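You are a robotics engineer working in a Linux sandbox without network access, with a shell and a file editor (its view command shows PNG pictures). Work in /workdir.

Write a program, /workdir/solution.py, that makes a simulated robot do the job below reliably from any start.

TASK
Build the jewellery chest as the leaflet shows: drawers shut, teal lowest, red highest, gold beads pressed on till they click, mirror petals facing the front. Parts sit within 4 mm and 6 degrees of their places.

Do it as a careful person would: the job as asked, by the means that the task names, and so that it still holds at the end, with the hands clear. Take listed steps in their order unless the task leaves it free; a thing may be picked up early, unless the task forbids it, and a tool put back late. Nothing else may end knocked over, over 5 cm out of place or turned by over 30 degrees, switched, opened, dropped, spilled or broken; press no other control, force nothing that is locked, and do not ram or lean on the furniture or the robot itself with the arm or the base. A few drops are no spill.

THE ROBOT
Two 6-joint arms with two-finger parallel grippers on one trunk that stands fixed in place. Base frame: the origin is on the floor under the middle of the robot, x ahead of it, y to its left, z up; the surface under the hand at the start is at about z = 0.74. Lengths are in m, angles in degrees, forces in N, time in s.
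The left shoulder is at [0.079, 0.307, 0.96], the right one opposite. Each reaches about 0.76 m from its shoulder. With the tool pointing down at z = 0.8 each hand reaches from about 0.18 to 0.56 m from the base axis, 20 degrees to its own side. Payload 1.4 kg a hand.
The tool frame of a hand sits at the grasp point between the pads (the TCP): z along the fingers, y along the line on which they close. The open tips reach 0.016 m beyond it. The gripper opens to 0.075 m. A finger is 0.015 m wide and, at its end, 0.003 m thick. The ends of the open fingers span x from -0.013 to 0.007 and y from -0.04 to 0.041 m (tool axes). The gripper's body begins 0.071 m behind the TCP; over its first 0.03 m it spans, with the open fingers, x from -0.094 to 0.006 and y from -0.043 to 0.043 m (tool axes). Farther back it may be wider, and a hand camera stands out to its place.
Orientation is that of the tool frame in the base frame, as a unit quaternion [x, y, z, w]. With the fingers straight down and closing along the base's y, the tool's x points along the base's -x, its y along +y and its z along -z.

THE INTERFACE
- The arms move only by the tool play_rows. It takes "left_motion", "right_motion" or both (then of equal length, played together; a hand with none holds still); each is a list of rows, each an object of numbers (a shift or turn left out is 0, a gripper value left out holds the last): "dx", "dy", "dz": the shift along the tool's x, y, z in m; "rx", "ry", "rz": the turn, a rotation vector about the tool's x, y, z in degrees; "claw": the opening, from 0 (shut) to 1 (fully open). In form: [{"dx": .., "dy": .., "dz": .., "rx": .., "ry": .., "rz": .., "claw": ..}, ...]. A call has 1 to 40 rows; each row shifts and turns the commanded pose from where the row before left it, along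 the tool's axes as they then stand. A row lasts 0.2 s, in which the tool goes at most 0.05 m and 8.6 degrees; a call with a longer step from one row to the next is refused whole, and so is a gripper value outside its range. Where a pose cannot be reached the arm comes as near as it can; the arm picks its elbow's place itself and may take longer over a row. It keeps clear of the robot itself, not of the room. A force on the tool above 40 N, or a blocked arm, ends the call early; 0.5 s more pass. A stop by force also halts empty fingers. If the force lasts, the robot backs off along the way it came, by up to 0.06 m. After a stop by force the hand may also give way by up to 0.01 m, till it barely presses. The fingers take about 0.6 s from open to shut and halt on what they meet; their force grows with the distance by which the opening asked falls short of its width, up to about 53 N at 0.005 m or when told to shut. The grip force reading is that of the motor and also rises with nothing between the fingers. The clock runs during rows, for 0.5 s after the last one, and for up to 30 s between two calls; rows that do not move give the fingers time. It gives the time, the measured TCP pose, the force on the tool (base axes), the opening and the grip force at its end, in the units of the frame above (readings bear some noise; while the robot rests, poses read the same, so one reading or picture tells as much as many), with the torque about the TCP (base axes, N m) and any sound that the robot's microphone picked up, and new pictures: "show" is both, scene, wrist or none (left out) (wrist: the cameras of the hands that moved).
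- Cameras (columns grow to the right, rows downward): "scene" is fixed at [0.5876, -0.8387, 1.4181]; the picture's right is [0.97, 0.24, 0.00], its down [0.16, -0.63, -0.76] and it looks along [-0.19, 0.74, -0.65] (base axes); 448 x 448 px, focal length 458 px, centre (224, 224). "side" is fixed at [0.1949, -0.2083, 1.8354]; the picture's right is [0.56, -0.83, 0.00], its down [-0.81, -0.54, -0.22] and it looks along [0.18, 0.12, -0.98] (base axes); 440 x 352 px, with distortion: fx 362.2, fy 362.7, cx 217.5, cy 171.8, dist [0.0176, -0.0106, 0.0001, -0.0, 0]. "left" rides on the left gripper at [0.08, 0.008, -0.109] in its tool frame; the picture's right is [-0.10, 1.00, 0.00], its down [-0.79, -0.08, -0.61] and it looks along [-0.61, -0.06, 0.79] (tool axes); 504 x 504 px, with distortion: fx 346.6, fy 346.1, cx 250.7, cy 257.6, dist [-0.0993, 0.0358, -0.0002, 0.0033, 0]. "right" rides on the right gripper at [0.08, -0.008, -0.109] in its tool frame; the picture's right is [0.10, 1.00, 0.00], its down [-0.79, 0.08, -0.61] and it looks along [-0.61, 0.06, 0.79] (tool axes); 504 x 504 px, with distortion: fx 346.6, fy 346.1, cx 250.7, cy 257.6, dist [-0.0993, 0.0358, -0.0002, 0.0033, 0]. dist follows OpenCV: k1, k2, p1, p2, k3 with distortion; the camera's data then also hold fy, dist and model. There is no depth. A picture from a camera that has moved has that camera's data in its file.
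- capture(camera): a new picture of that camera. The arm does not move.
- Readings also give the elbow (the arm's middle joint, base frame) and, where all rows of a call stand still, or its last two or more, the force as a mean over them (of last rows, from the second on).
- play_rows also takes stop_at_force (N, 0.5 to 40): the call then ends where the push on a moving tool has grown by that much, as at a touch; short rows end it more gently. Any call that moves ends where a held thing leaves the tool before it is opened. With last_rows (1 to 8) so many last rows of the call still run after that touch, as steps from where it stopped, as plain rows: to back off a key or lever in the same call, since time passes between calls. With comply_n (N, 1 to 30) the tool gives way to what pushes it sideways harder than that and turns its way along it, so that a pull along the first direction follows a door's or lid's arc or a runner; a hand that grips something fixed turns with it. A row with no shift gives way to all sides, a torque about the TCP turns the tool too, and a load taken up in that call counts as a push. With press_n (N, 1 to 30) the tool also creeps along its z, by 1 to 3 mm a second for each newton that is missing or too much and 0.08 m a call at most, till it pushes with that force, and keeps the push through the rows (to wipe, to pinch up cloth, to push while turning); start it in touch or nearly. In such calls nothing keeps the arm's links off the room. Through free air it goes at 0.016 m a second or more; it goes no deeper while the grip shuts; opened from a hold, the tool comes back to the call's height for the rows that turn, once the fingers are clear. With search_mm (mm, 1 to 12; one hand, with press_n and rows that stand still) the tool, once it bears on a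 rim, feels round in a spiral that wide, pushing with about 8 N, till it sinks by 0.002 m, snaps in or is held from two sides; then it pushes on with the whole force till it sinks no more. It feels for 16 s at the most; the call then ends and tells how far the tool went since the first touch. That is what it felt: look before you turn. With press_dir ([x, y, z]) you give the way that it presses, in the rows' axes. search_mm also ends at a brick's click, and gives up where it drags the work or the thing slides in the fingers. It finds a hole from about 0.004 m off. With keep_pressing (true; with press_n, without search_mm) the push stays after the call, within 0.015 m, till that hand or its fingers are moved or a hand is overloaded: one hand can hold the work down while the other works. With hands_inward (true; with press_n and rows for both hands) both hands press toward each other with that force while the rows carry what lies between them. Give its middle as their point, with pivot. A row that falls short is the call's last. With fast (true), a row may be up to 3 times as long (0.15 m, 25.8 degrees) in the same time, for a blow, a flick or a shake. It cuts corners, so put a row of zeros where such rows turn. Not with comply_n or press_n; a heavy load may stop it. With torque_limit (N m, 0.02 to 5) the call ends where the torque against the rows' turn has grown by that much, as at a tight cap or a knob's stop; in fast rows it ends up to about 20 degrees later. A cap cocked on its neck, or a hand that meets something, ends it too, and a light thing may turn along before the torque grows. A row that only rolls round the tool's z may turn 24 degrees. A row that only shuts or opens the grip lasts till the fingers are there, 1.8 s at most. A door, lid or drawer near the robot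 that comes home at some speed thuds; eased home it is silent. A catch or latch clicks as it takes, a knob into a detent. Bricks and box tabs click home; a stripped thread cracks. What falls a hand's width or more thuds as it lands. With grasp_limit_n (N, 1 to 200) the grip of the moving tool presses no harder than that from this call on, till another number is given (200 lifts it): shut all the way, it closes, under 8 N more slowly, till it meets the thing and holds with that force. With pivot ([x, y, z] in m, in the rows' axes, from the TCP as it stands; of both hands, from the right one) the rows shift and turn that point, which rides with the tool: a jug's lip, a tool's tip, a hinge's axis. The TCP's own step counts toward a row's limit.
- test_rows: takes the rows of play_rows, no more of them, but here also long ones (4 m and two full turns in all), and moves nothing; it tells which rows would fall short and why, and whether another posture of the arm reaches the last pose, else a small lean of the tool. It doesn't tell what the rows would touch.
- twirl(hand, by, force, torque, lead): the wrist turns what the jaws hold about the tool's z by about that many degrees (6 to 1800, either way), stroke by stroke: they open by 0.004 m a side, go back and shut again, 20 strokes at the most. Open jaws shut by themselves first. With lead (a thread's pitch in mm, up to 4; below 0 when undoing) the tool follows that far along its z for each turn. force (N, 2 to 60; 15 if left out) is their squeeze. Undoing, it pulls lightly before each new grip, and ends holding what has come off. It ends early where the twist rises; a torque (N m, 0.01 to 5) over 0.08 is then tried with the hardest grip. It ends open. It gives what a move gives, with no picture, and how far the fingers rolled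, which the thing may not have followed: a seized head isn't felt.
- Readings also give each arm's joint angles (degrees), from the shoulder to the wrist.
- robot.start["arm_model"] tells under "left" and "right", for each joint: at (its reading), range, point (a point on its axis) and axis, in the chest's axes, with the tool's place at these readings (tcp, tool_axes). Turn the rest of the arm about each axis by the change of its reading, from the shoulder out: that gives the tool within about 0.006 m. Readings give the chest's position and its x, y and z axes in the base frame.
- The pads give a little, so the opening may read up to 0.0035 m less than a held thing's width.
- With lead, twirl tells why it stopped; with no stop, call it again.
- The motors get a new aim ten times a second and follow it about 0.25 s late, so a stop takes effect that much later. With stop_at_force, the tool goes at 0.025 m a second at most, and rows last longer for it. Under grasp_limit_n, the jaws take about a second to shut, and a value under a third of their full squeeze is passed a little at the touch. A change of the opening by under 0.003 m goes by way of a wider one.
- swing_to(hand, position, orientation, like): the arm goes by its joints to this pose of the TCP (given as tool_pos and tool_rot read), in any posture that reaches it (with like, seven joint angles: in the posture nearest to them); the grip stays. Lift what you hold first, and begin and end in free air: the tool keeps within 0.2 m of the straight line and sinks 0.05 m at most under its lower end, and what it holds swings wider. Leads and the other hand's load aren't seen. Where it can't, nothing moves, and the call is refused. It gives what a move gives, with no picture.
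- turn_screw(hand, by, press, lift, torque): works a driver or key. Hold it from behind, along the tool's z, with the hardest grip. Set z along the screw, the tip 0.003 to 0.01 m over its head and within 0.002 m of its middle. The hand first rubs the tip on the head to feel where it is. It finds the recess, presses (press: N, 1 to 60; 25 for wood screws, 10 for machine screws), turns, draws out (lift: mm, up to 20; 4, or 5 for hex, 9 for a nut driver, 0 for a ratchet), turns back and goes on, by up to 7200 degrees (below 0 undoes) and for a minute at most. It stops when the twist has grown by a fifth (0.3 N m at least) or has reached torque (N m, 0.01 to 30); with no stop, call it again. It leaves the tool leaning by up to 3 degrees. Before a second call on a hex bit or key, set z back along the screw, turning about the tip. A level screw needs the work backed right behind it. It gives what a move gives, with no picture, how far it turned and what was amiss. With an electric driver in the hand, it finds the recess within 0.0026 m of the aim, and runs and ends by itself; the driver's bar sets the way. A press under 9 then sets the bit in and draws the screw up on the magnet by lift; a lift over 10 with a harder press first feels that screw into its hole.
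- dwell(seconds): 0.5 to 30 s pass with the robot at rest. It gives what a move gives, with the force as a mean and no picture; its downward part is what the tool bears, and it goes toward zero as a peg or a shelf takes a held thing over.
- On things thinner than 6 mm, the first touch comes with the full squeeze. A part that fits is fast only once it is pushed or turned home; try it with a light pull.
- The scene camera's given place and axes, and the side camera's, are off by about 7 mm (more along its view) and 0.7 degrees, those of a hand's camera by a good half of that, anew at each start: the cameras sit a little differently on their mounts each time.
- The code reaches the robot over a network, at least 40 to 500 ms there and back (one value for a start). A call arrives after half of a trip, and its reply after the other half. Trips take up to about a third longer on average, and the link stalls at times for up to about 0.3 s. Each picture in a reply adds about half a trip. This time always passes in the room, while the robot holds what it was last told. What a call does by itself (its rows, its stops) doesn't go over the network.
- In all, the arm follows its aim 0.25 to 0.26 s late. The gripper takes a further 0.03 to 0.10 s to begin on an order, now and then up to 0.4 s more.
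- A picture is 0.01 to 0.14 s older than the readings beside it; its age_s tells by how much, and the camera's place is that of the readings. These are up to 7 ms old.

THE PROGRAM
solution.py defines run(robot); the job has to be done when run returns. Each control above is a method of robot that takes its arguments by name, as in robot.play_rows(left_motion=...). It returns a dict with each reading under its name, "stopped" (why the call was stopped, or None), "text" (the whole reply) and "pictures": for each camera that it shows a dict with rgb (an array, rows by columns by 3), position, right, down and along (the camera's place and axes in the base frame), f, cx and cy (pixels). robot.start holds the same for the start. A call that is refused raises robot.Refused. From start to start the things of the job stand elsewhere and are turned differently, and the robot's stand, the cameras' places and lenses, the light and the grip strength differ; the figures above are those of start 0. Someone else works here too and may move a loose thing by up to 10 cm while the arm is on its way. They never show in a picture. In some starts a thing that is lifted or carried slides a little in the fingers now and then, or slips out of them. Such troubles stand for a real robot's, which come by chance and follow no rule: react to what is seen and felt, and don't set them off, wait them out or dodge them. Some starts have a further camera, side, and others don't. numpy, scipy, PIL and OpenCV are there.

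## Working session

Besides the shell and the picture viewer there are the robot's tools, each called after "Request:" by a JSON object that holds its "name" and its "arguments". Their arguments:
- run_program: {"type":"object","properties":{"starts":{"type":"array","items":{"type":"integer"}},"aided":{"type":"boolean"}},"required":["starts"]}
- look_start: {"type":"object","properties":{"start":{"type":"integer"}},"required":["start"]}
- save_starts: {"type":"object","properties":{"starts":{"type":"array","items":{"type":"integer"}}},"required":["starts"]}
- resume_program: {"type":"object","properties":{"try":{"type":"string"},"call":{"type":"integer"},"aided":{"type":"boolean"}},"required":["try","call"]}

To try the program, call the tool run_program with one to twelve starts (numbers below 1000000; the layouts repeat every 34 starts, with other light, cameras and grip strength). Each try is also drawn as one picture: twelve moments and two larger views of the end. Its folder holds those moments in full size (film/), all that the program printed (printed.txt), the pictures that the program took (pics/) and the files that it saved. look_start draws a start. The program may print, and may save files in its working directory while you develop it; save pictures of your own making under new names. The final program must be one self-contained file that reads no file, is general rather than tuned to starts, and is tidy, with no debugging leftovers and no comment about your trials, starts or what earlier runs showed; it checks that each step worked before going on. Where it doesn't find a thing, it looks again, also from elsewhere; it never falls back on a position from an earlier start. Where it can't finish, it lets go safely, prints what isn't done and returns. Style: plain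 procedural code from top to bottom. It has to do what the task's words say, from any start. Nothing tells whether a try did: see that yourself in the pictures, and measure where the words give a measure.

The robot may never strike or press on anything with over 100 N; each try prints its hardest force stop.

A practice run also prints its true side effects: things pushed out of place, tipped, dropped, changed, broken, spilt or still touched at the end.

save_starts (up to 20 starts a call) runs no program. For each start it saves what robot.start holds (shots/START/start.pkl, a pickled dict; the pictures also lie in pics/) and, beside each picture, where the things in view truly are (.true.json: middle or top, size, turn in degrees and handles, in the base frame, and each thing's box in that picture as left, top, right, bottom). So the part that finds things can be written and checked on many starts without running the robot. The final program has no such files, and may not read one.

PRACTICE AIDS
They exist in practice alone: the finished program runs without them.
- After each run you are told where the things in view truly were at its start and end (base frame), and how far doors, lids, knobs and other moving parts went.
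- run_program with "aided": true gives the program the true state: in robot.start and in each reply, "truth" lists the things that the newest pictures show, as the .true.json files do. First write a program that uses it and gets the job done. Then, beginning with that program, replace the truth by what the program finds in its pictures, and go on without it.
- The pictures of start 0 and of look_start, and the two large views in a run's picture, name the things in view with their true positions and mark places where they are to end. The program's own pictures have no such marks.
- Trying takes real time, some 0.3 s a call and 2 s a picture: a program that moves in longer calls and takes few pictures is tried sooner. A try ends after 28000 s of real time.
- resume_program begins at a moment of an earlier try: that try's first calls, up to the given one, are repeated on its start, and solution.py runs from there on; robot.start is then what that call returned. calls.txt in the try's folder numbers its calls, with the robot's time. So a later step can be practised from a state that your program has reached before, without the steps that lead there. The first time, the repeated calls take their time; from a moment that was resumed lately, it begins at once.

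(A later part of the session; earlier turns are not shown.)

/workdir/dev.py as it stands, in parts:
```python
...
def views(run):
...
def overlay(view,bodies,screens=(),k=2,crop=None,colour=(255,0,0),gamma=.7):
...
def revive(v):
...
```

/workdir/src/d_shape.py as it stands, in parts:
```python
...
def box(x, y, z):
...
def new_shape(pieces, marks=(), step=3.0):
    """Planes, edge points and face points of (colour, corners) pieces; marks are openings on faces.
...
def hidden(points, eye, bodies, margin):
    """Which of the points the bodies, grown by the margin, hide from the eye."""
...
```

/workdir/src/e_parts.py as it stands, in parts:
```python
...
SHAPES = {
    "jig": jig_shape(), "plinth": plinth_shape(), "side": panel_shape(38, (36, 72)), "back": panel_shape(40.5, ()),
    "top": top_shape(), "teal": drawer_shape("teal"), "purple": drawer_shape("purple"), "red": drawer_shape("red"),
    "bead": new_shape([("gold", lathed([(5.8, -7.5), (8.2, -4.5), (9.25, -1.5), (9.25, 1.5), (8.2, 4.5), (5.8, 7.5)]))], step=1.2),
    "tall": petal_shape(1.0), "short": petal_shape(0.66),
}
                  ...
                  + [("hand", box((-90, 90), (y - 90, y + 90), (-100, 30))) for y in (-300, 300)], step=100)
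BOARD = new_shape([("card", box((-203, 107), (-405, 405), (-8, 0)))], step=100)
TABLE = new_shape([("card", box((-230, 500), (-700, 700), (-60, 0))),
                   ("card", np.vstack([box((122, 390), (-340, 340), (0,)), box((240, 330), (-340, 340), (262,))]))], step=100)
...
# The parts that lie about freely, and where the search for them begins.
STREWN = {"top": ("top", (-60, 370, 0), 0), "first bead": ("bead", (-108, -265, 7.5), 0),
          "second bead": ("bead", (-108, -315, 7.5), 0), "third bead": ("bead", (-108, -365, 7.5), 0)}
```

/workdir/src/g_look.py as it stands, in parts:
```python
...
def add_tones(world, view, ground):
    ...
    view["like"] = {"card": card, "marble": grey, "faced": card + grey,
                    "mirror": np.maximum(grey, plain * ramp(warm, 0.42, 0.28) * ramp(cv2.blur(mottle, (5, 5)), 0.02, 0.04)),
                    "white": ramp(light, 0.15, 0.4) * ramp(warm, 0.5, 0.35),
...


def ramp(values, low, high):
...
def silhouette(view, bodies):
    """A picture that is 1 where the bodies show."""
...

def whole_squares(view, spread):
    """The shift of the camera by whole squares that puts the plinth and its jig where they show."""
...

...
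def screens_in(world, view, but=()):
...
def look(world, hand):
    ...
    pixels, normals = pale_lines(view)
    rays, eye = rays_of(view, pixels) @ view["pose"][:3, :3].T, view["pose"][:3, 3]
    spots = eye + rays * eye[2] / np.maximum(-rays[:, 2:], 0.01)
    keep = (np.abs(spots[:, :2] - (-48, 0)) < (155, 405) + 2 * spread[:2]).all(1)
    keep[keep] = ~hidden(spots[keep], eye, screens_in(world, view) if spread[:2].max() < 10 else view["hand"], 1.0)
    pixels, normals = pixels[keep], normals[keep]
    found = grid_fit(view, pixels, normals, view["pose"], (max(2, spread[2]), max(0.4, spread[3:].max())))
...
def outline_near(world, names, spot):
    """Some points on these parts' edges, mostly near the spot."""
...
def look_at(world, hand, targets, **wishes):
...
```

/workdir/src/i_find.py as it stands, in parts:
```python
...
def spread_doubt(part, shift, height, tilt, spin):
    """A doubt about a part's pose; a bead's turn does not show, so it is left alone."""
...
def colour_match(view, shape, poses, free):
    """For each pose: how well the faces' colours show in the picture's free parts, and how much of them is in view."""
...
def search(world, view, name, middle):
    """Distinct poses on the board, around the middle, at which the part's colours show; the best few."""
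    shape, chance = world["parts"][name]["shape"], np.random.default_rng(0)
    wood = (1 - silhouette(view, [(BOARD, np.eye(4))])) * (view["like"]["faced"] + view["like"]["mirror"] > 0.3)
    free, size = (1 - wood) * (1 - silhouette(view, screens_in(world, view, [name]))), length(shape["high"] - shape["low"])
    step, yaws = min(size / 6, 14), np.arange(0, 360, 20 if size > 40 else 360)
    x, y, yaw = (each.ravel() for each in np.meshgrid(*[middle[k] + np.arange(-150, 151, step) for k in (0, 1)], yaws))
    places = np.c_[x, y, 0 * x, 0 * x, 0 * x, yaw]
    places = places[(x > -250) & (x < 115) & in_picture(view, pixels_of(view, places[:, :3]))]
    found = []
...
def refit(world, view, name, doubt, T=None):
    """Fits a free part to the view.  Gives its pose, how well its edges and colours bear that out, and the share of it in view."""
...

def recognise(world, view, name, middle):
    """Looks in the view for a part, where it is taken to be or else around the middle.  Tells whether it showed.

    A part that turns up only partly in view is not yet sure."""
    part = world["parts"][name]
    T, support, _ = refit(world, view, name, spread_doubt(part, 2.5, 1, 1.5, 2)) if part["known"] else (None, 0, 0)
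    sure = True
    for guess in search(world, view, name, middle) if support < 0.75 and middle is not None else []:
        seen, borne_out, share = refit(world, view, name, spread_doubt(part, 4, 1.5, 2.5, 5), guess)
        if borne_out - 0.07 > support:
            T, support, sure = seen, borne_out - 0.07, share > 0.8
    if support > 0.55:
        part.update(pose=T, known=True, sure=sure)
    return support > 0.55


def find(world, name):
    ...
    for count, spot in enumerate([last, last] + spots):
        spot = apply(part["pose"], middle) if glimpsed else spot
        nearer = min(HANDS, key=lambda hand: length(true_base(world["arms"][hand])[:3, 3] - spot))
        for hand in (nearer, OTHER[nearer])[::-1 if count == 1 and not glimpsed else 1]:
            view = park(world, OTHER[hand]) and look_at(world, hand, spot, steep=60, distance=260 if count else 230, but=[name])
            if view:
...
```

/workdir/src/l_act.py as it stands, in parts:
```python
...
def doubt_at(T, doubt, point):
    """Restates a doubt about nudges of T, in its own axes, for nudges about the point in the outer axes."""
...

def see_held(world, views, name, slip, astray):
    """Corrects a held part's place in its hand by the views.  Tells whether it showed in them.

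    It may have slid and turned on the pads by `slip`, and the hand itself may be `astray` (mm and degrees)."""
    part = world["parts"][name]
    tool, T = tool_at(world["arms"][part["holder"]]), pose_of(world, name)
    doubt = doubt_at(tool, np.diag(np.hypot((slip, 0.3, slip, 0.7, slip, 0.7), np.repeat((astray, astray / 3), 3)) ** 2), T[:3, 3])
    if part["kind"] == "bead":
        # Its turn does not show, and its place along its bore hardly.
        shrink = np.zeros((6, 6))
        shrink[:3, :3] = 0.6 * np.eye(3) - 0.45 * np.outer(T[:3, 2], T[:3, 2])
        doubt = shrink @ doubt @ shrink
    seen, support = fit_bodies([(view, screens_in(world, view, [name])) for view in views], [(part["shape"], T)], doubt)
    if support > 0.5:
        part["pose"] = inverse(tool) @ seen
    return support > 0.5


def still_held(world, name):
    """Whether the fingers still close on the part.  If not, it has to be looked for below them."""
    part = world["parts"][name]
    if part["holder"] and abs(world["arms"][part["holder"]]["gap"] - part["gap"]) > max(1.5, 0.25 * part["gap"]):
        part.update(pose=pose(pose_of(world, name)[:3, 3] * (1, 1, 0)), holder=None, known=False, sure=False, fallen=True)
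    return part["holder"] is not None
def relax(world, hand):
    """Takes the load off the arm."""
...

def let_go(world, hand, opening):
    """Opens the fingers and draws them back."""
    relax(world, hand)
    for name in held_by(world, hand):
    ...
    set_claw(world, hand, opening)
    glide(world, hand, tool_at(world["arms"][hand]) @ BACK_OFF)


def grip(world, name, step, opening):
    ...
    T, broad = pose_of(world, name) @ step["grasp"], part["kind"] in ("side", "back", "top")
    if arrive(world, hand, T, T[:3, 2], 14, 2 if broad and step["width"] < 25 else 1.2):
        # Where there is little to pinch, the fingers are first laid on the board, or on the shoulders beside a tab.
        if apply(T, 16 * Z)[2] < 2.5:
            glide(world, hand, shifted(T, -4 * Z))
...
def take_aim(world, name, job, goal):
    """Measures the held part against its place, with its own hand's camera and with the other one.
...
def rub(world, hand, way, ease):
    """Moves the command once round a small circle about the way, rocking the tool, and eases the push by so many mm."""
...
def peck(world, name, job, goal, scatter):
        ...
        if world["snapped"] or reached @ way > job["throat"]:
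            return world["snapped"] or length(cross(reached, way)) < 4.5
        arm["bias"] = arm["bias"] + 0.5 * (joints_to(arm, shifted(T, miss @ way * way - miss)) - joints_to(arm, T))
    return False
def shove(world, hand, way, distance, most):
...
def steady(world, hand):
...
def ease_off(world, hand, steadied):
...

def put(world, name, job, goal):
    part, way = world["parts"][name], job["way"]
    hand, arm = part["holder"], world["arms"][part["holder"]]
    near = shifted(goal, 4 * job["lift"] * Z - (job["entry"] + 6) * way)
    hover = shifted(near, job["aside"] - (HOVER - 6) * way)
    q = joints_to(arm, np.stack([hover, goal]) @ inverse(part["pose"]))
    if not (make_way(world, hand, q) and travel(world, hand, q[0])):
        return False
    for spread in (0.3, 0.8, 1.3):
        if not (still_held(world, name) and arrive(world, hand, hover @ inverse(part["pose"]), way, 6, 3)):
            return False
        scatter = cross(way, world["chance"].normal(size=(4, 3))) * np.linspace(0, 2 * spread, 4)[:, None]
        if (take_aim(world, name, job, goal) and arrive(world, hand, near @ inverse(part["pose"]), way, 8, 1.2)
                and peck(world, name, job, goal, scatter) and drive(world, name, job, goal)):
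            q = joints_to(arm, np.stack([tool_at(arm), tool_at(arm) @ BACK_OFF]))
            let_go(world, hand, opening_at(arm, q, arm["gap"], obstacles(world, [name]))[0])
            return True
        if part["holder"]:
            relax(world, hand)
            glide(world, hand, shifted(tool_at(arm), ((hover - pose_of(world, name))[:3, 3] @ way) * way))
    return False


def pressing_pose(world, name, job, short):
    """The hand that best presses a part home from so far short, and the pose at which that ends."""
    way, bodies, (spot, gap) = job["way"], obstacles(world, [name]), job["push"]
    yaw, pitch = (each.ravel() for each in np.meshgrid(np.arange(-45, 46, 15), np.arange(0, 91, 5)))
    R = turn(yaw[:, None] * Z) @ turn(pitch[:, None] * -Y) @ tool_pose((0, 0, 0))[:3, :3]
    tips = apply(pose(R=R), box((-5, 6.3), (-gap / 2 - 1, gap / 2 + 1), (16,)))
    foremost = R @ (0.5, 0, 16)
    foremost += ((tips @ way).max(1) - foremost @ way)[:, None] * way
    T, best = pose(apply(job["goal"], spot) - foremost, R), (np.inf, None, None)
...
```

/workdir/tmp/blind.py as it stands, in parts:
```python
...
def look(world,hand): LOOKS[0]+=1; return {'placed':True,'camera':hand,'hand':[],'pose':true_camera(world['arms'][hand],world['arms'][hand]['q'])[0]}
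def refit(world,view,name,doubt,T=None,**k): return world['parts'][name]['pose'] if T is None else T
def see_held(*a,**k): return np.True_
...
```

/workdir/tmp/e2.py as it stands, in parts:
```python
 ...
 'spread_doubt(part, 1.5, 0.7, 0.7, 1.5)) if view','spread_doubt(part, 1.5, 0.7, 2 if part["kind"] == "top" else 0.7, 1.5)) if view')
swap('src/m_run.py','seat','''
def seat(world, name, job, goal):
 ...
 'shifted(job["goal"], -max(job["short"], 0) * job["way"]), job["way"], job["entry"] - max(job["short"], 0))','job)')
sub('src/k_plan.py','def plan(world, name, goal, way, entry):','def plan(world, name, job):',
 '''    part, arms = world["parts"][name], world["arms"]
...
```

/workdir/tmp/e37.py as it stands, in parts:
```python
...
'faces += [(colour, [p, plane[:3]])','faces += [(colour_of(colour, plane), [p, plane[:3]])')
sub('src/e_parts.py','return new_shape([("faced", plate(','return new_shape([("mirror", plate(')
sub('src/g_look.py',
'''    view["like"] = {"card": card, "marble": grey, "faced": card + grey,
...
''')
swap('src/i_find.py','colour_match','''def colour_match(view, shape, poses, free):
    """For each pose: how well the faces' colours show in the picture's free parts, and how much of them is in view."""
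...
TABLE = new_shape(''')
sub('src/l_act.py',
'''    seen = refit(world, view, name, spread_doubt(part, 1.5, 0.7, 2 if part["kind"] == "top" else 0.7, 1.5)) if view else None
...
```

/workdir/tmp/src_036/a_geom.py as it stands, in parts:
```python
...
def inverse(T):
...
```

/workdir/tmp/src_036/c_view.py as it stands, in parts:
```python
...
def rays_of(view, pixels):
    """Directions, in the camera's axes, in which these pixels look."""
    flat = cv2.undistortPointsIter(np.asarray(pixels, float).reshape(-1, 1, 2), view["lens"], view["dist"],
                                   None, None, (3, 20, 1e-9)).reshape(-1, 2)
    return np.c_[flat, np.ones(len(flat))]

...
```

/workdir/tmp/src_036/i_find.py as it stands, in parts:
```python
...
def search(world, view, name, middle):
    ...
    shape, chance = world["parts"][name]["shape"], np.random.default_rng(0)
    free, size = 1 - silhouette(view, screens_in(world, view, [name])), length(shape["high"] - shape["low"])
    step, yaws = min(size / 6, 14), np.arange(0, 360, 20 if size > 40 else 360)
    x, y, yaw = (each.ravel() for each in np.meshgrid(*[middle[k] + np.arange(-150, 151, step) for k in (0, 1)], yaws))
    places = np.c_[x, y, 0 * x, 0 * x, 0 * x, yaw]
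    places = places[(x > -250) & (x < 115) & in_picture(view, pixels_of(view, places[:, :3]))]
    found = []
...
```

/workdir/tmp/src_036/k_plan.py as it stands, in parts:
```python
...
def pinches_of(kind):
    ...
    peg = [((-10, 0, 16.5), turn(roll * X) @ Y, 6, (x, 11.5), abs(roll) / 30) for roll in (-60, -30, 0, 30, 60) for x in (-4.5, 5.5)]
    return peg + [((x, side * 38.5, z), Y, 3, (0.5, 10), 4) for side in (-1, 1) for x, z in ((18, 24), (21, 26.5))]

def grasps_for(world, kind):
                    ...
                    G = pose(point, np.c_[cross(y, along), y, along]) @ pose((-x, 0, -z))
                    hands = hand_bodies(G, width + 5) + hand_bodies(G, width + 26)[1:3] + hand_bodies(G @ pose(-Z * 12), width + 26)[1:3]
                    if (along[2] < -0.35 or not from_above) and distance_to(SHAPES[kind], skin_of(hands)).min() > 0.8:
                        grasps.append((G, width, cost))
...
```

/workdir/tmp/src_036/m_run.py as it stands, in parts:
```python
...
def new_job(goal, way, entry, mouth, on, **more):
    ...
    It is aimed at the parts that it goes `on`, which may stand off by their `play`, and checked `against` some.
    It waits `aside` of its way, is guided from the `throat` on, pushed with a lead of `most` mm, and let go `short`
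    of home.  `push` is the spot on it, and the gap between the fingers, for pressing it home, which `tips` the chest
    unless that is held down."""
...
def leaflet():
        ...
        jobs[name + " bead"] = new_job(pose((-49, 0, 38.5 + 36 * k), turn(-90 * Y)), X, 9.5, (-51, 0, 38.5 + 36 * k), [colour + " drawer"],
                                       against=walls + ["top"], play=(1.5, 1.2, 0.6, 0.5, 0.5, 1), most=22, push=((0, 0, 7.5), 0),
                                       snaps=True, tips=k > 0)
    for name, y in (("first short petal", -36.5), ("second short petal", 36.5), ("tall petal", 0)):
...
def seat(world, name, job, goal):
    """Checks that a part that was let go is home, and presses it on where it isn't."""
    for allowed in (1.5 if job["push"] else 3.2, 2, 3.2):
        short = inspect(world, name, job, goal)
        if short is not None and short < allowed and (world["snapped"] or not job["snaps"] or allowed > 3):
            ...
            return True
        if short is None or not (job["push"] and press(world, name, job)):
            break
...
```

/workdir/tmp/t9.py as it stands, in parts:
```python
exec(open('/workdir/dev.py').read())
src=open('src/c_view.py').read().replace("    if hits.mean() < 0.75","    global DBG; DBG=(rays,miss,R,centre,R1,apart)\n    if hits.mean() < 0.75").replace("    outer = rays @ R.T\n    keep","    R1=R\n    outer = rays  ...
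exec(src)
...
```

View /workdir/tmp/a.png

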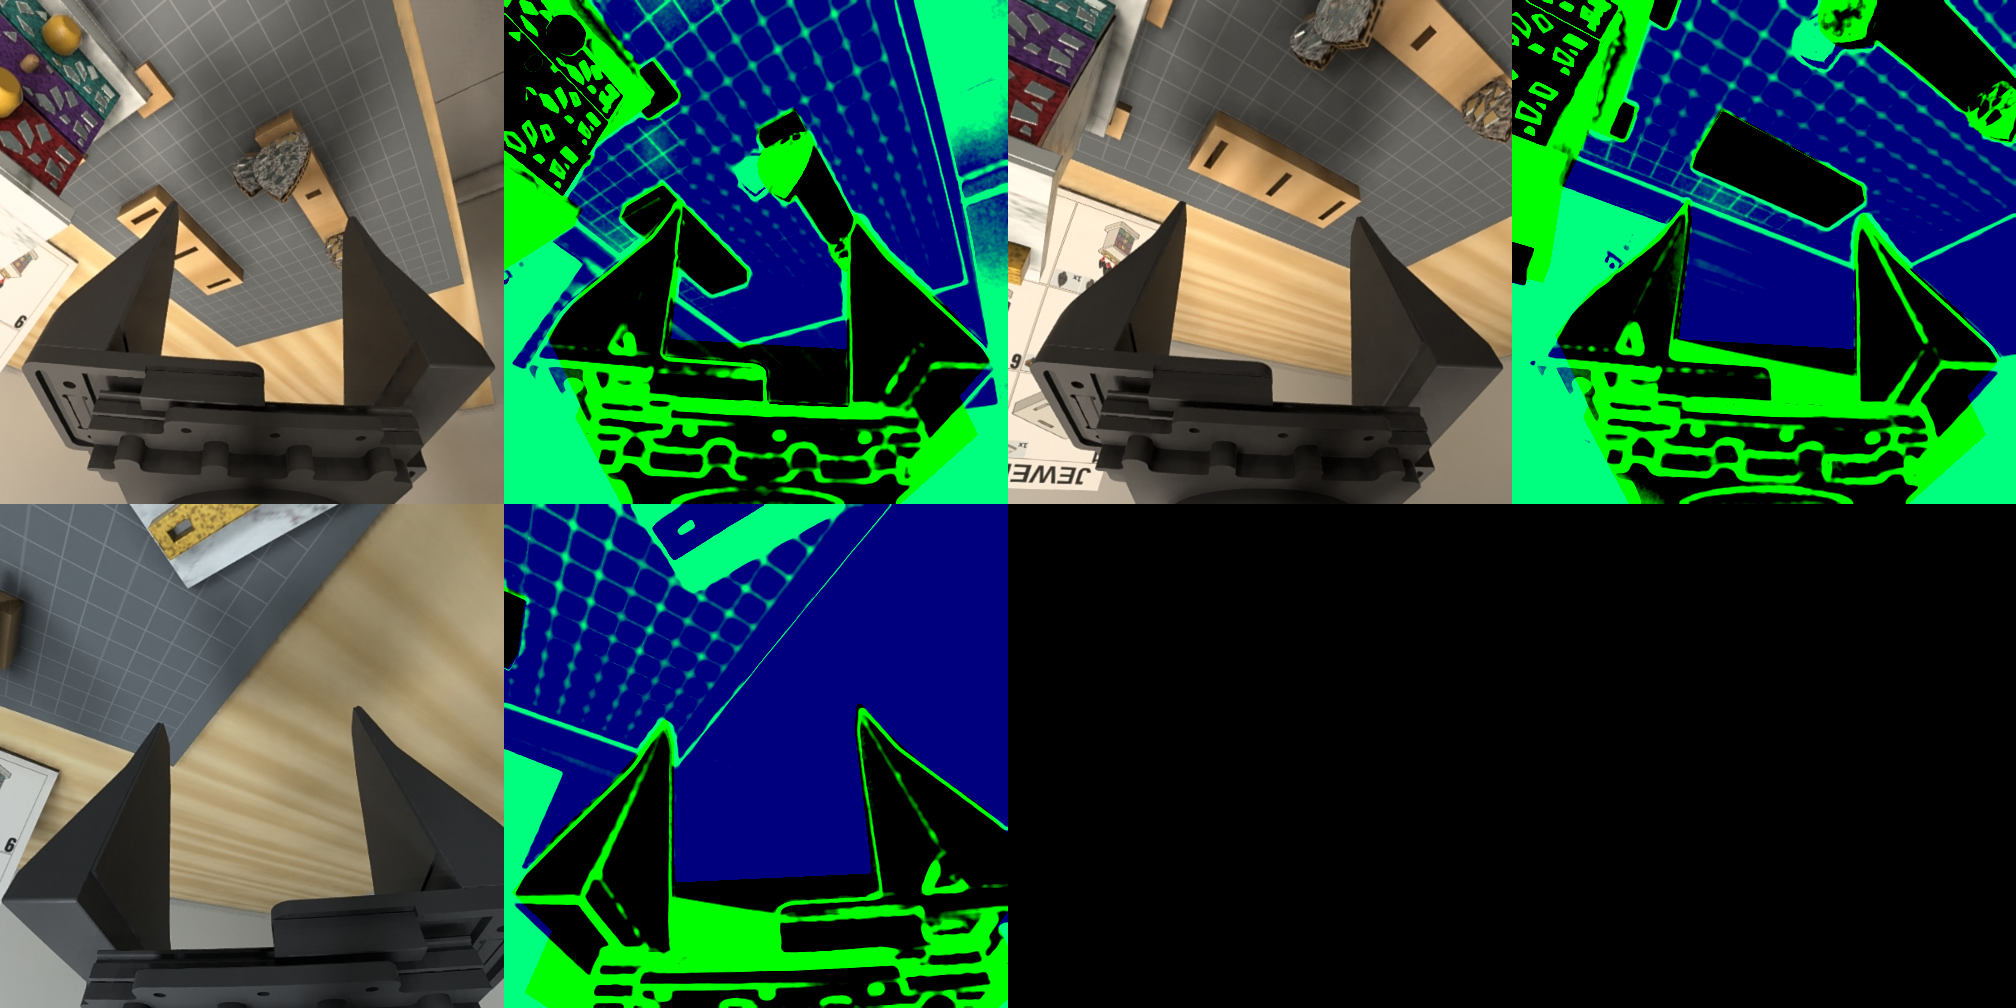

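```bash
cd /workdir && cat > tmp/e38.py <<'E'
import sys; sys.path.insert(0,'/workdir/tmp')
from sub import *
sub('src/e_parts.py','''BOARD = new_shape([("card", box((-203, 107), (-405, 405), (-8, 0)))], step=100)
''','')
sub('src/g_look.py','ramp(cv2.blur(mottle, (5, 5)), 0.02, 0.04)','ramp(cv2.blur(mottle, (7, 7)), 0.025, 0.045)',
'''    rays, eye = rays_of(view, pixels) @ view["pose"][:3, :3].T, view["pose"][:3, 3]
    spots = eye + rays * eye[2] / np.maximum(-rays[:, 2:], 0.01)
    keep = (np.abs(spots[:, :2] - (-48, 0)) < (155, 405) + 2 * spread[:2]).all(1)
    keep[keep] = ~hidden(spots[keep], eye, screens_in(world, view) if spread[:2].max() < 10 else view["hand"], 1.0)
''','''    spots, keep = on_board(view, pixels, 2 * spread[:2])
    keep[keep] = ~hidden(spots[keep], view["pose"][:3, 3], screens_in(world, view) if spread[:2].max() < 10 else view["hand"], 1.0)
''',
'''def whole_squares(''','''def on_board(view, pixels, margin):
    """Where these pixels' rays meet the plane of the board, and whether that is on the board."""
    rays, eye = rays_of(view, pixels) @ view["pose"][:3, :3].T, view["pose"][:3, 3]
    spots = eye + rays * eye[2] / np.maximum(-rays[:, 2:], 0.01)
    return spots, (np.abs(spots[:, :2] - (-48, 0)) - margin < (155, 405)).all(1)


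def whole_squares(''')
sub('src/i_find.py','''    wood = (1 - silhouette(view, [(BOARD, np.eye(4))])) * (view["like"]["faced"] + view["like"]["mirror"] > 0.3)
    free, size = (1 - wood) * (1 - silhouette(view, screens_in(world, view, [name]))), length(shape["high"] - shape["low"])
''','''    free, size = 1 - silhouette(view, screens_in(world, view, [name])), length(shape["high"] - shape["low"])
    # The table around the board has the colour of card.
    rows, columns = np.nonzero(view["like"]["card"] + np.eye(*free.shape) > 0.3)
    free[rows, columns] *= on_board(view, np.c_[columns, rows], -3)[1]
''')
sub('src/i_find.py',''' + np.eye(*free.shape) > 0.3)
    free[rows, columns] *= on_board(view, np.c_[columns, rows], -3)[1]
''',''' > 0.3)
    free[rows, columns] *= on_board(view, np.c_[columns, rows], -3)[1]
''')
sub('src/c_view.py','''    flat = cv2.undistortPointsIter(np.asarray(pixels, float).reshape(-1, 1, 2), view["lens"], view["dist"],
                                   None, None, (3, 20, 1e-9)).reshape(-1, 2)
''','''    if len(pixels) == 0:
        return np.zeros((0, 3))
    flat = cv2.undistortPointsIter(np.asarray(pixels, float).reshape(-1, 1, 2), view["lens"], view["dist"],
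                                   None, None, (3, 20, 1e-9)).reshape(-1, 2)
''')
E
python tmp/e38.py; python tmp/t51.py
```

```text
036_start106 71 2.0s True
    [-68. 167.   2.] [ -36. -103.  103.] 0.65 0.55
    [-81. 147.   3.] [-89.  18. -19.] 0.58 0.68
    [-77. 172.   3.] [  -5.  125. -128.] 0.39 0.63
    [ 65. 147.   2.] [-73.  59. -63.] 0.39 0.73
036_start106 72 2.4s True
    [-67. 115.   3.] [ 51. -90. -91.] 0.61 0.43
    [-101.  129.    3.] [80. 47. 47.] 0.68 0.25
    [-76. 123.   2.] [ -12. -119.  121.] 0.29 0.39
    [-82.  99.   3.] [  14. -121. -120.] 0.87 0.18
    [-83. 135.   3.] [-83. -36.  35.] 0.00 0.48
036_start106 73 1.8s True
    [-70. 156.   3.] [ -30. -106.  108.] 0.52 0.58
    [-93. 172.   2.] [ -39.  102. -107.] 0.66 0.45
    [-99. 130.   2.] [-84.  41. -43.] 0.41 0.32
036_start114 6 0.9s False
    [-117.  368.   -1.] [   1.    1. -118.] 0.48 0.63
036_start119 6 1.1s False
    [-113.  383.   -0.] [   0.   -0. -143.] 0.50 0.72
```

```bash
cd /workdir && cat > tmp/e39.py <<'E'
import sys; sys.path.insert(0,'/workdir/tmp')
from sub import *
sub('src/i_find.py','in_picture(view, pixels_of(view, places[:, :3]))]','in_picture(view, pixels_of(view, places[:, :3]), -1.2 * size / 2)]')
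swap('src/i_find.py','recognise','''def recognise(world, view, name, middle):
    """Looks in the view for a part, where it is taken to be or else around the middle.  Tells whether it showed.

    A part that turns up only partly in view is not yet sure."""
    part, found = world["parts"][name], [(0, None, False)]
    if part["known"]:
        T, support, share = refit(world, view, name, spread_doubt(part, 2.5, 1, 1.5, 2))
        found = [(support, T, share > 0.4)]
    for guess in search(world, view, name, middle) if found[0][0] < 0.75 and middle is not None else []:
        T, support, share = refit(world, view, name, spread_doubt(part, 4, 1.5, 2.5, 5), guess)
        found.append((support - 0.07 - max(0.5 - share, 0), T, share > 0.8))
    support, T, sure = max(found, key=lambda each: each[0])
    if support > 0.55:
        part.update(pose=T, known=True, sure=sure)
    return support > 0.55
''')
sub('src/i_find.py','''        spot = apply(part["pose"], middle) if glimpsed else spot
''','''        spot = apply(part["pose"], middle) if glimpsed else spot
        targets = outline_near(world, [name], spot) if glimpsed else spot
''','look_at(world, hand, spot, steep=60','look_at(world, hand, targets, steep=60')
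swap('src/l_act.py','see_held','''def see_held(world, views, name, slip, astray):
    """Corrects a held part's place in its hand by the views.  Tells whether it showed in them.

    It may have slid and turned on the pads by `slip`, and the hand itself may be `astray` (mm and degrees)."""
    part = world["parts"][name]
    tool, T = tool_at(world["arms"][part["holder"]]), pose_of(world, name)
    sights = [(view, screens_in(world, view, [name])) for view in views]
    if part["kind"] == "bead":
        # A bead's outline tells little of its distance: the first view places it across its ray, the second along that.
        ray, doubt = unit(T[:3, 3] - views[0]["pose"][:3, 3]), np.zeros((6, 6))
        doubt[:3, :3] = max(1.5, astray) ** 2 * (np.eye(3) - 0.96 * np.outer(ray, ray))
        seen, support = fit_bodies(sights[:1], [(part["shape"], T)], doubt)
        doubt[:3, :3] = 0.5 ** 2 * np.eye(3) + 2.5 ** 2 * np.outer(ray, ray)
        for sight in sights[1:]:
            closer, shown = fit_bodies([sight], [(part["shape"], seen)], doubt)
            seen = closer if shown > 0.5 else seen
    else:
        spread = np.hypot((slip, 0.3, slip, 0.7, slip, 0.7), np.repeat((astray, astray / 3), 3))
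        seen, support = fit_bodies(sights, [(part["shape"], T)], doubt_at(tool, np.diag(spread ** 2), T[:3, 3]))
    if support > 0.5:
        part["pose"] = inverse(tool) @ seen
    return support > 0.5
''')
E
python tmp/e39.py; python tmp/t51.py | tail -8
cat > tmp/plans2.py <<'E'
"drawer plans only"
import sys; A=sys.argv[1:]; sys.argv=['x']; __name__='x'
exec(open('/workdir/tmp/blind.py').read())
J=leaflet(); cache={}
for s in map(int,A):
    w,org=blind_world(s%34,seed=s); w.update(cache); out=[]
    for h in HANDS: a=w['arms'][h]; a['q']=a['aim']=np.array([20 if h=='left' else -20,-15,0,75,0,0.])
    for n,j in J.items():
        if 'drawer' in n:
            r=plan(w,n,j); txt=' '.join('%s%s%d'%(x['hand'][0],'P' if x['width']==6 else 'W%d_'%apply(x['grasp'],(0.5,0,10))[0].round() if x['width']==3 else 'F',round(np.degrees(np.arctan2(x['grasp'][0,2],-x['grasp'][2,2])))) for x in r) if r else 'FAIL'
            if r:
                x=r[-1]; arm=w['arms'][x['hand']]; S=np.arange(0,41,2.5); q=joints_to(arm,shifted(j['goal'],-S[:,None]*X)@x['grasp'])
                ok=room(arm,q,x['width']+8,obstacles(w,[n]))>2.5; txt+=' s%g'%(S[ok][0] if ok.any() else 99)
            out.append('%-22s'%txt)
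        w['parts'][n]['pose']=j['goal']
    print('%3d'%s,org[:2].round(),'|'.join(out),flush=True); cache={k:v for k,v in w.items() if 'grasps' in k}
E
export OMP_NUM_THREADS=1; (python tmp/plans2.py 0 1 6 2 7 17 35 40 > tmp/o1 & python tmp/plans2.py 24 4 23 10 12 129 114 106 > tmp/o2; wait); cat tmp/o1 tmp/o2
```

```text
036_start106 73 1.7s True
    [-70. 156.   3.] [ -30. -106.  108.] 0.52 0.58
    [-93. 172.   2.] [ -39.  102. -107.] 0.66 0.45
    [-99. 130.   2.] [-84.  41. -43.] 0.41 0.32
036_start114 6 1.2s False
    [-117.  368.   -1.] [   1.    1. -118.] 0.48 0.63
036_start119 6 1.3s False
    [-113.  383.   -0.] [   0.   -0. -143.] 0.50 0.72
  0 [ 503. -150.] rW18_0 lP56 s5        |rP37 s10              |rP37 s5               
  1 [ 453. -100.] rW18_0 lP0 rW21_53 s32.5|rW21_53 s32.5         |rP37 s5               
  6 [ 453. -150.] rW21_-22 lW21_53 s32.5|rW21_53 s32.5         |rP37 s5               
  2 [ 503. -100.] rW18_0 lP56 s5        |rP37 s10              |rP37 s5               
  7 [503. -50.] rW21_53 s32.5         |rP37 s10              |rP37 s5               
 17 [503.   0.] lW21_53 s32.5         |rP37 s10              |rP37 s5               
 35 [ 453. -100.] rW21_-22 lW21_53 s32.5|rW21_53 s32.5         |rP37 s5               
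 40 [ 453. -150.] rW21_-22 lW21_53 s32.5|rW21_53 s32.5         |rP37 s5               
 24 [503.  50.] lP37 s22.5            |rP37 s10              |rP37 s5               
  4 [ 553. -150.] rP37 s22.5            |rP37 s10              |rP37 s5               
 23 [553. -50.] rP37 s22.5            |rP37 s10              |rP37 s5               
 10 [553.   0.] rP37 s22.5            |rP37 s10              |rP37 s5               
 12 [553. 100.] rP37 s22.5            |rP37 s10              |rP45 s2.5             
129 [ 453. -100.] rW18_-22 lW21_53 s32.5|rW21_53 s32.5         |rP37 s5               
114 [553. 100.] rP37 s22.5            |rP37 s10              |rP45 s2.5             
106 [ 553. -150.] rP37 s22.5            |rP37 s10              |rP37 s5               
```

```bash
cd /workdir && cat > tmp/e40.py <<'E'
import sys; sys.path.insert(0,'/workdir/tmp')
from sub import *
sub('src/i_find.py','''        targets = outline_near(world, [name], spot) if glimpsed else spot
''','''        targets = outline_near(world, [name], spot) if glimpsed else spot + box((-50, 0, 50), (-50, 0, 50), (0,))
''','distance=260 if count else 230','distance=250')
sub('src/k_plan.py','((18, 24), (21, 26.5))','((18, 24), (21, 29))')
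sub('src/l_act.py','''def let_go(world, hand, opening):
    """Opens the fingers and draws them back."""
''','''def let_go(world, hand, opening, sidestep=0):
    """Opens the fingers and draws them back, and by the sidestep away from the camera's side."""
''','''    glide(world, hand, tool_at(world["arms"][hand]) @ BACK_OFF)
''','''    glide(world, hand, tool_at(world["arms"][hand]) @ BACK_OFF @ pose(-sidestep * X))
''',
'''    if arrive(world, hand, T, T[:3, 2], 14, 2 if broad and step["width"] < 25 else 1.2):
''','''    # On a drawer's wall the fingers keep away from its front till the last moment, lest they drag it.
    sidestep = 5 * (step["width"] < 4)
    if arrive(world, hand, T @ pose(-sidestep * X), T[:3, 2], 14, 2 if broad and step["width"] < 25 else 1.2):
        if sidestep:
            glide(world, hand, T)
''','''        if apply(T, 16 * Z)[2] < 2.5:''','''        elif apply(T, 16 * Z)[2] < 2.5:''',
'''    let_go(world, hand, opening)
    return False
''','''    let_go(world, hand, opening, sidestep)
    return False
''',
'''            return world["snapped"] or length(cross(reached, way)) < 4.5
''','''            return world["snapped"] or length(cross(reached, way)) < (3 if job["snaps"] else 4.5)
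''')
swap('src/l_act.py','drive','''def stop_short(world, name, job, goal):
    """How far short of home a part is let go: a drawer where the hand still clears the chest.  None if that is too far out."""
    if not job["short"]:
        return 0
    part, shorts = world["parts"][name], np.arange(15, 39)
    arm = world["arms"][part["holder"]]
    q = joints_to(arm, shifted(goal, -shorts[:, None] * job["way"]) @ inverse(part["pose"]))
    spare = np.minimum(room(arm, q, arm["gap"] + 8, obstacles(world, [name])), joint_margin(arm, q) + 2)
    clear = spare > np.interp(shorts, (25, 35), (5, 2))
    return shorts[clear.argmax()] if clear.any() else None


def drive(world, name, job, goal, short):
    """Pushes a part that has entered on till it is so far short of home, and rubs it free where it sticks.

    Tells whether it got far enough in to stay there by itself."""
    hand, way = world["parts"][name]["holder"], job["way"]
    steadied = job["tips"] and not world["snapped"] and steady(world, OTHER[hand])
    for _ in range(3):
        if world["snapped"] or not still_held(world, name):
            break
        left = (goal - pose_of(world, name))[:3, 3] @ way - short
        left -= shove(world, hand, way, max(left, 0) + 8 if job["snaps"] else left + 2 * (not short), job["most"])
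        if world["snapped"] or (left < 2.5 and not job["snaps"]):
            break
        rub(world, hand, way, 0)
    left = (goal - pose_of(world, name))[:3, 3] @ way - short
    ease_off(world, hand, steadied)
    if job["snaps"]:
        return world["snapped"]
    return still_held(world, name) and left + short < (40 if short else job["entry"] / 2)
''')
swap('src/l_act.py','put','''def put(world, name, job, goal):
    """Takes the held part to its place and lets it go there.  It stays in the hand if it does not go in."""
    part, way = world["parts"][name], job["way"]
    hand, arm = part["holder"], world["arms"][part["holder"]]
    near = shifted(goal, 4 * job["lift"] * Z - (job["entry"] + 6) * way)
    hover = shifted(near, job["aside"] - (HOVER - 6) * way)
    q = joints_to(arm, np.stack([hover, goal]) @ inverse(part["pose"]))
    if not (make_way(world, hand, q) and travel(world, hand, q[0])):
        return False
    for spread in (0.3, 0.8, 1.3):
        if not (still_held(world, name) and arrive(world, hand, hover @ inverse(part["pose"]), way, 6, 3)):
            return False
        if not take_aim(world, name, job, goal):
            continue
        short = stop_short(world, name, job, goal)
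        if short is None:
            return False
        scatter = cross(way, world["chance"].normal(size=(4, 3))) * np.linspace(0, 2 * spread, 4)[:, None]
        if (arrive(world, hand, near @ inverse(part["pose"]), way, 8, 1.2) and peck(world, name, job, goal, scatter)
                and drive(world, name, job, goal, short)):
            q = joints_to(arm, np.stack([tool_at(arm), tool_at(arm) @ BACK_OFF]))
            let_go(world, hand, opening_at(arm, q, arm["gap"], obstacles(world, [name]))[0], 8 * (short > 0))
            return True
        if part["holder"]:
            relax(world, hand)
            glide(world, hand, shifted(tool_at(arm), ((hover - pose_of(world, name))[:3, 3] @ way) * way))
        if job["snaps"]:
            # A bead that is drawn off its peg may draw the drawer out.
            job["play"] = (6,) + job["play"][1:]
    return False
''')
sub('src/m_run.py','''    for allowed in (1.5 if job["push"] else 3.2, 2, 3.2):
''','''    for count, allowed in enumerate((1.5 if job["push"] else 3.2, 2, 3.2, 3.2)):
''','''        if short is None or not (job["push"]''','''        if short is None or count == 3 or not (job["push"]''',
'''most=22, push=((0, 0, 7.5), 0),
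                                       snaps=True, tips=k > 0)''','''most=22, push=((0, 0, 7.5), 0),
                                       throat=5.7, snaps=True, tips=k > 0)''','''and let go `short`
    of home.''','''and let go up to
    `short` of home.''')
sub('tmp/blind.py',"def refit(world,view,name,doubt,T=None,**k): return world['parts'][name]['pose'] if T is None else T","def refit(world,view,name,doubt,T=None,**k): return (world['parts'][name]['pose'] if T is None else T),0.9,1.0")
E
python tmp/e40.py; export OMP_NUM_THREADS=1; (python tmp/plans2.py 0 1 6 2 7 17 35 40 > tmp/o1 & python tmp/plans2.py 24 4 129 61 64 66 53 65 > tmp/o2; wait); cat tmp/o1 tmp/o2
python - <<'E'
import sys; sys.path.insert(0,'/workdir')
from tools import *
import numpy as np
P=[];B=[]
for s in range(34):
    for t in truth(s):
        c=np.array(t['centre'])*1000-origin(s)
        if 'chest top' in t['name']: P.append(c[:2])
        if 'bead' in t['name']: B.append(c[:2])
P=np.array(P);B=np.array(B); print(len(P),P.min(0),P.max(0),P.mean(0),len(B),B.min(0),B.max(0))
E
```

```text
  0 [ 503. -150.] rW18_0 lP56 s5        |rP37 s10              |rP37 s5               
  1 [ 453. -100.] rW18_0 lP57 rW21_53 s32.5|rW21_53 s32.5         |rP37 s5               
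  6 [ 453. -150.] rW21_-22 lW21_60 s32.5|rW21_53 s32.5         |rP37 s5               
  2 [ 503. -100.] rW18_0 lP56 s5        |rP37 s10              |rP37 s5               
  7 [503. -50.] rW21_53 s32.5         |rP37 s10              |rP37 s5               
 17 [503.   0.] lW21_60 s32.5         |rP37 s10              |rP37 s5               
 35 [ 453. -100.] rW21_-22 lW21_60 s32.5|rW21_53 s32.5         |rP37 s5               
 40 [ 453. -150.] rW21_-22 lW21_60 s32.5|rW21_53 s32.5         |rP37 s5               
 24 [503.  50.] lP37 s22.5            |rP37 s10              |rP37 s5               
  4 [ 553. -150.] rP37 s22.5            |rP37 s10              |rP37 s5               
129 [ 453. -100.] rW21_-15 lW21_60 s32.5|rW21_53 s32.5         |rP37 s5               
 61 [ 453. -100.] rW21_-15 lW21_60 s32.5|rW21_53 s32.5         |rP37 s5               
 64 [ 453. -100.] rW21_-15 lW21_60 s32.5|rW21_0 lP28 s0        |rP37 s5               
 66 [ 453. -100.] rW21_-22 lW21_60 s32.5|rW21_53 s32.5         |rP37 s5               
 53 [ 453. -150.] rW21_-22 lW21_60 s32.5|rW21_53 s32.5         |rP37 s5               
 65 [ 453. -150.] rW18_-15 lP26 s0      |rW21_53 s32.5         |rP37 s5               
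34 [-142.  335.] [ 78. 436.] [-27.79411765 381.73529412] 102 [-128. -384.] [ -88. -246.]
```

```bash
cd /workdir && cat > tmp/e41.py <<'E'
import sys; sys.path.insert(0,'/workdir/tmp')
from sub import *
sub('src/k_plan.py','''                    hands = hand_bodies(G, width + 5) + hand_bodies(G, width + 26)[1:3] + hand_bodies(G @ pose(-Z * 12), width + 26)[1:3]
''','''                    hands = hand_bodies(G, width + 5) + [finger for shift in (2.5 * (width < 4) * X, -12 * Z)
                                                         for finger in hand_bodies(G @ pose(shift), width + 26)[1:3]]
''')
sub('src/e_parts.py','(-60, 370, 0)','(-30, 380, 0)')
E
python tmp/e41.py; export OMP_NUM_THREADS=1; (python tmp/plans2.py 0 1 6 2 7 17 35 40 > tmp/o1 & python tmp/plans2.py 24 4 129 61 64 66 53 65 > tmp/o2; wait); cat tmp/o1 tmp/o2
cat > tmp/t53.py <<'E'
"colour scores of accepted fits in saved views"
exec(open('/workdir/dev.py').read())
import collections; R=collections.defaultdict(list)
for d in sorted(glob.glob('/workdir/runs/03[56]*')):
    V=pickle.load(open(d+'/views.pkl','rb'))
    for i,v in enumerate(V[:-1]):
        F=[f for f in v.get('fits',[]) if len(f[1])==1]
        if not F: continue
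        v['log']=np.log(cv2.GaussianBlur(v['rgb'].astype(np.float32),(0,0),.7)+12); w,u=revive(v); nxt=V[i+1]['state']['parts']
        for T,[(kind,P)] in F:
            names=[n for n,p in w['parts'].items() if p['kind']==kind and p['holder'] is None and p['sure'] and length(p['pose'][:3,3]-P[:3,3])<12]
            if not names or kind in('plinth',): continue
            u['pose']=T; c,s=np.ravel(colour_match(u,SHAPES[kind],P[None],1-silhouette(u,screens_in(w,u,names[:1]))))
            R[kind].append(((c-0.2*(1-s))/max(s,1e-3),s))
for k,r in R.items():
    r=np.array(r); r=r[r[:,1]>.15]; print(k,len(r),np.sort(r[:,0])[:6],np.median(r[:,0]).round(2))
E
python tmp/t53.py
```

```text
  0 [ 503. -150.] rW18_0 lP56 s5        |rP37 s10              |rP37 s5               
  1 [ 453. -100.] rW18_0 lP57 rW21_53 s32.5|rW21_53 s32.5         |rP37 s5               
  6 [ 453. -150.] rW21_-22 lW21_53 s32.5|rW21_53 s32.5         |rP37 s5               
  2 [ 503. -100.] rW18_0 lP56 s5        |rP37 s10              |rP37 s5               
  7 [503. -50.] rW21_53 s32.5         |rP37 s10              |rP37 s5               
 17 [503.   0.] lW21_53 s32.5         |rP37 s10              |rP37 s5               
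 35 [ 453. -100.] rW21_-22 lW21_53 s32.5|rW21_53 s32.5         |rP37 s5               
 40 [ 453. -150.] rW21_-22 lW21_53 s32.5|rW21_53 s32.5         |rP37 s5               
 24 [503.  50.] lP37 s22.5            |rP37 s10              |rP37 s5               
  4 [ 553. -150.] rP37 s22.5            |rP37 s10              |rP37 s5               
129 [ 453. -100.] rW18_-22 lW21_53 s32.5|rW21_53 s32.5         |rP37 s5               
 61 [ 453. -100.] rW18_-22 lW21_53 s32.5|rW21_53 s32.5         |rP37 s5               
 64 [ 453. -100.] rW18_-22 lW21_53 s32.5|rW18_0 lP28 s0        |rP37 s5               
 66 [ 453. -100.] rW21_-22 lW21_53 s32.5|rW21_53 s32.5         |rP37 s5               
 53 [ 453. -150.] rW21_-22 lW21_53 s32.5|rW21_53 s32.5         |rP37 s5               
 65 [ 453. -150.] rW18_-15 lP26 s0      |rW21_53 s32.5         |rP37 s5               
side 31 [0.4  0.54 0.55 0.82 0.87 0.91] 0.99
back 15 [0.08 0.21 0.32 0.33 0.39 0.41] 0.59
top 52 [0.03 0.44 0.57 0.58 0.62 0.62] 0.82
teal 12 [0.44 0.59 0.63 0.66 0.7  0.72] 0.72
purple 19 [0.46 0.49 0.51 0.56 0.65 0.67] 0.73
red 10 [0.48 0.57 0.65 0.69 0.7  0.8 ] 0.75
bead 29 [0.   0.   0.01 0.02 0.1  0.37] 0.51
short 19 [0.65 0.65 0.65 0.69 0.71 0.72] 0.88
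tall 5 [0.69 0.91 0.93 0.94 0.95] 0.93
```

```bash
cd /workdir && python - <<'E'
s=open('tmp/t53.py').read()
s=s.replace("R[kind].append(((c-0.2*(1-s))/max(s,1e-3),s))","""r=(c-0.2*(1-s))/max(s,1e-3)
            if r<.45 and s>.15:
                p=w['parts'][names[0]]; sup=fit_bodies([(u,screens_in(w,u,names[:1]))],[(SHAPES[kind],P)],spread_doubt(p,.5,.5,.5,.5))[1]
                print(d[14:28],i,kind,P[:3,3].round(),'%.2f share %.2f sup %.2f'%(r,s,sup)); IM.append(cv2.resize(overlay(u,[(SHAPES[kind],P)],screens_in(w,u,names[:1]),1),(300,300)))""").replace("import collections;","IM=[];import collections;")
s+="save(grid(IM,6),'a.png')"
open('tmp/t54.py','w').write(s)
E
python tmp/t54.py
```

```text
035_start103 28 back [37. -0. 22.] 0.33 share 0.67 sup 0.97
035_start103 29 top [-81. 358.   0.] 0.03 share 0.90 sup 0.12
035_start109 20 side [  2. -44.  21.] 0.40 share 0.73 sup 0.95
035_start109 21 back [ 28. 252.  18.] 0.41 share 0.39 sup 0.96
035_start109 56 bead [-49.   0.  75.] 0.41 share 0.60 sup 1.00
035_start40 27 back [37.  0. 21.] 0.32 share 0.68 sup 0.94
035_start40 63 bead [-108. -316.    8.] 0.38 share 1.00 sup 0.95
035_start44 29 back [37. -0. 22.] 0.08 share 0.83 sup 0.77
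035_start44 39 teal [-69.   0.  21.] 0.44 share 0.35 sup 0.84
035_start44 54 bead [-109. -265.    8.] 0.41 share 1.00 sup 1.00
036_start106 54 bead [-108. -316.    7.] 0.44 share 1.00 sup 1.00
036_start106 57 bead [-50.  -0.  39.] 0.37 share 0.22 sup 1.00
036_start106 63 bead [-49.  -0.  74.] 0.00 share 0.68 sup 0.15
036_start106 64 bead [-42.   0.  74.] 0.01 share 0.25 sup 0.51
036_start114 26 back [37.  0. 21.] 0.39 share 0.55 sup 0.88
036_start114 27 top [-119.  367.   -0.] 0.44 share 0.98 sup 0.54
036_start129 27 back [37.  0. 22.] 0.21 share 0.69 sup 0.75
036_start129 70 bead [-108. -265.    8.] 0.39 share 1.00 sup 1.00
036_start129 76 bead [-108. -366.    7.] 0.41 share 1.00 sup 0.95
036_start129 79 bead [-54.   0.  75.] 0.10 share 0.84 sup 0.52
036_start129 83 bead [-54.  -4.  74.] 0.02 share 0.77 sup 0.60
036_start129 85 bead [-57.  -6.  73.] 0.00 share 0.96 sup 0.45
```

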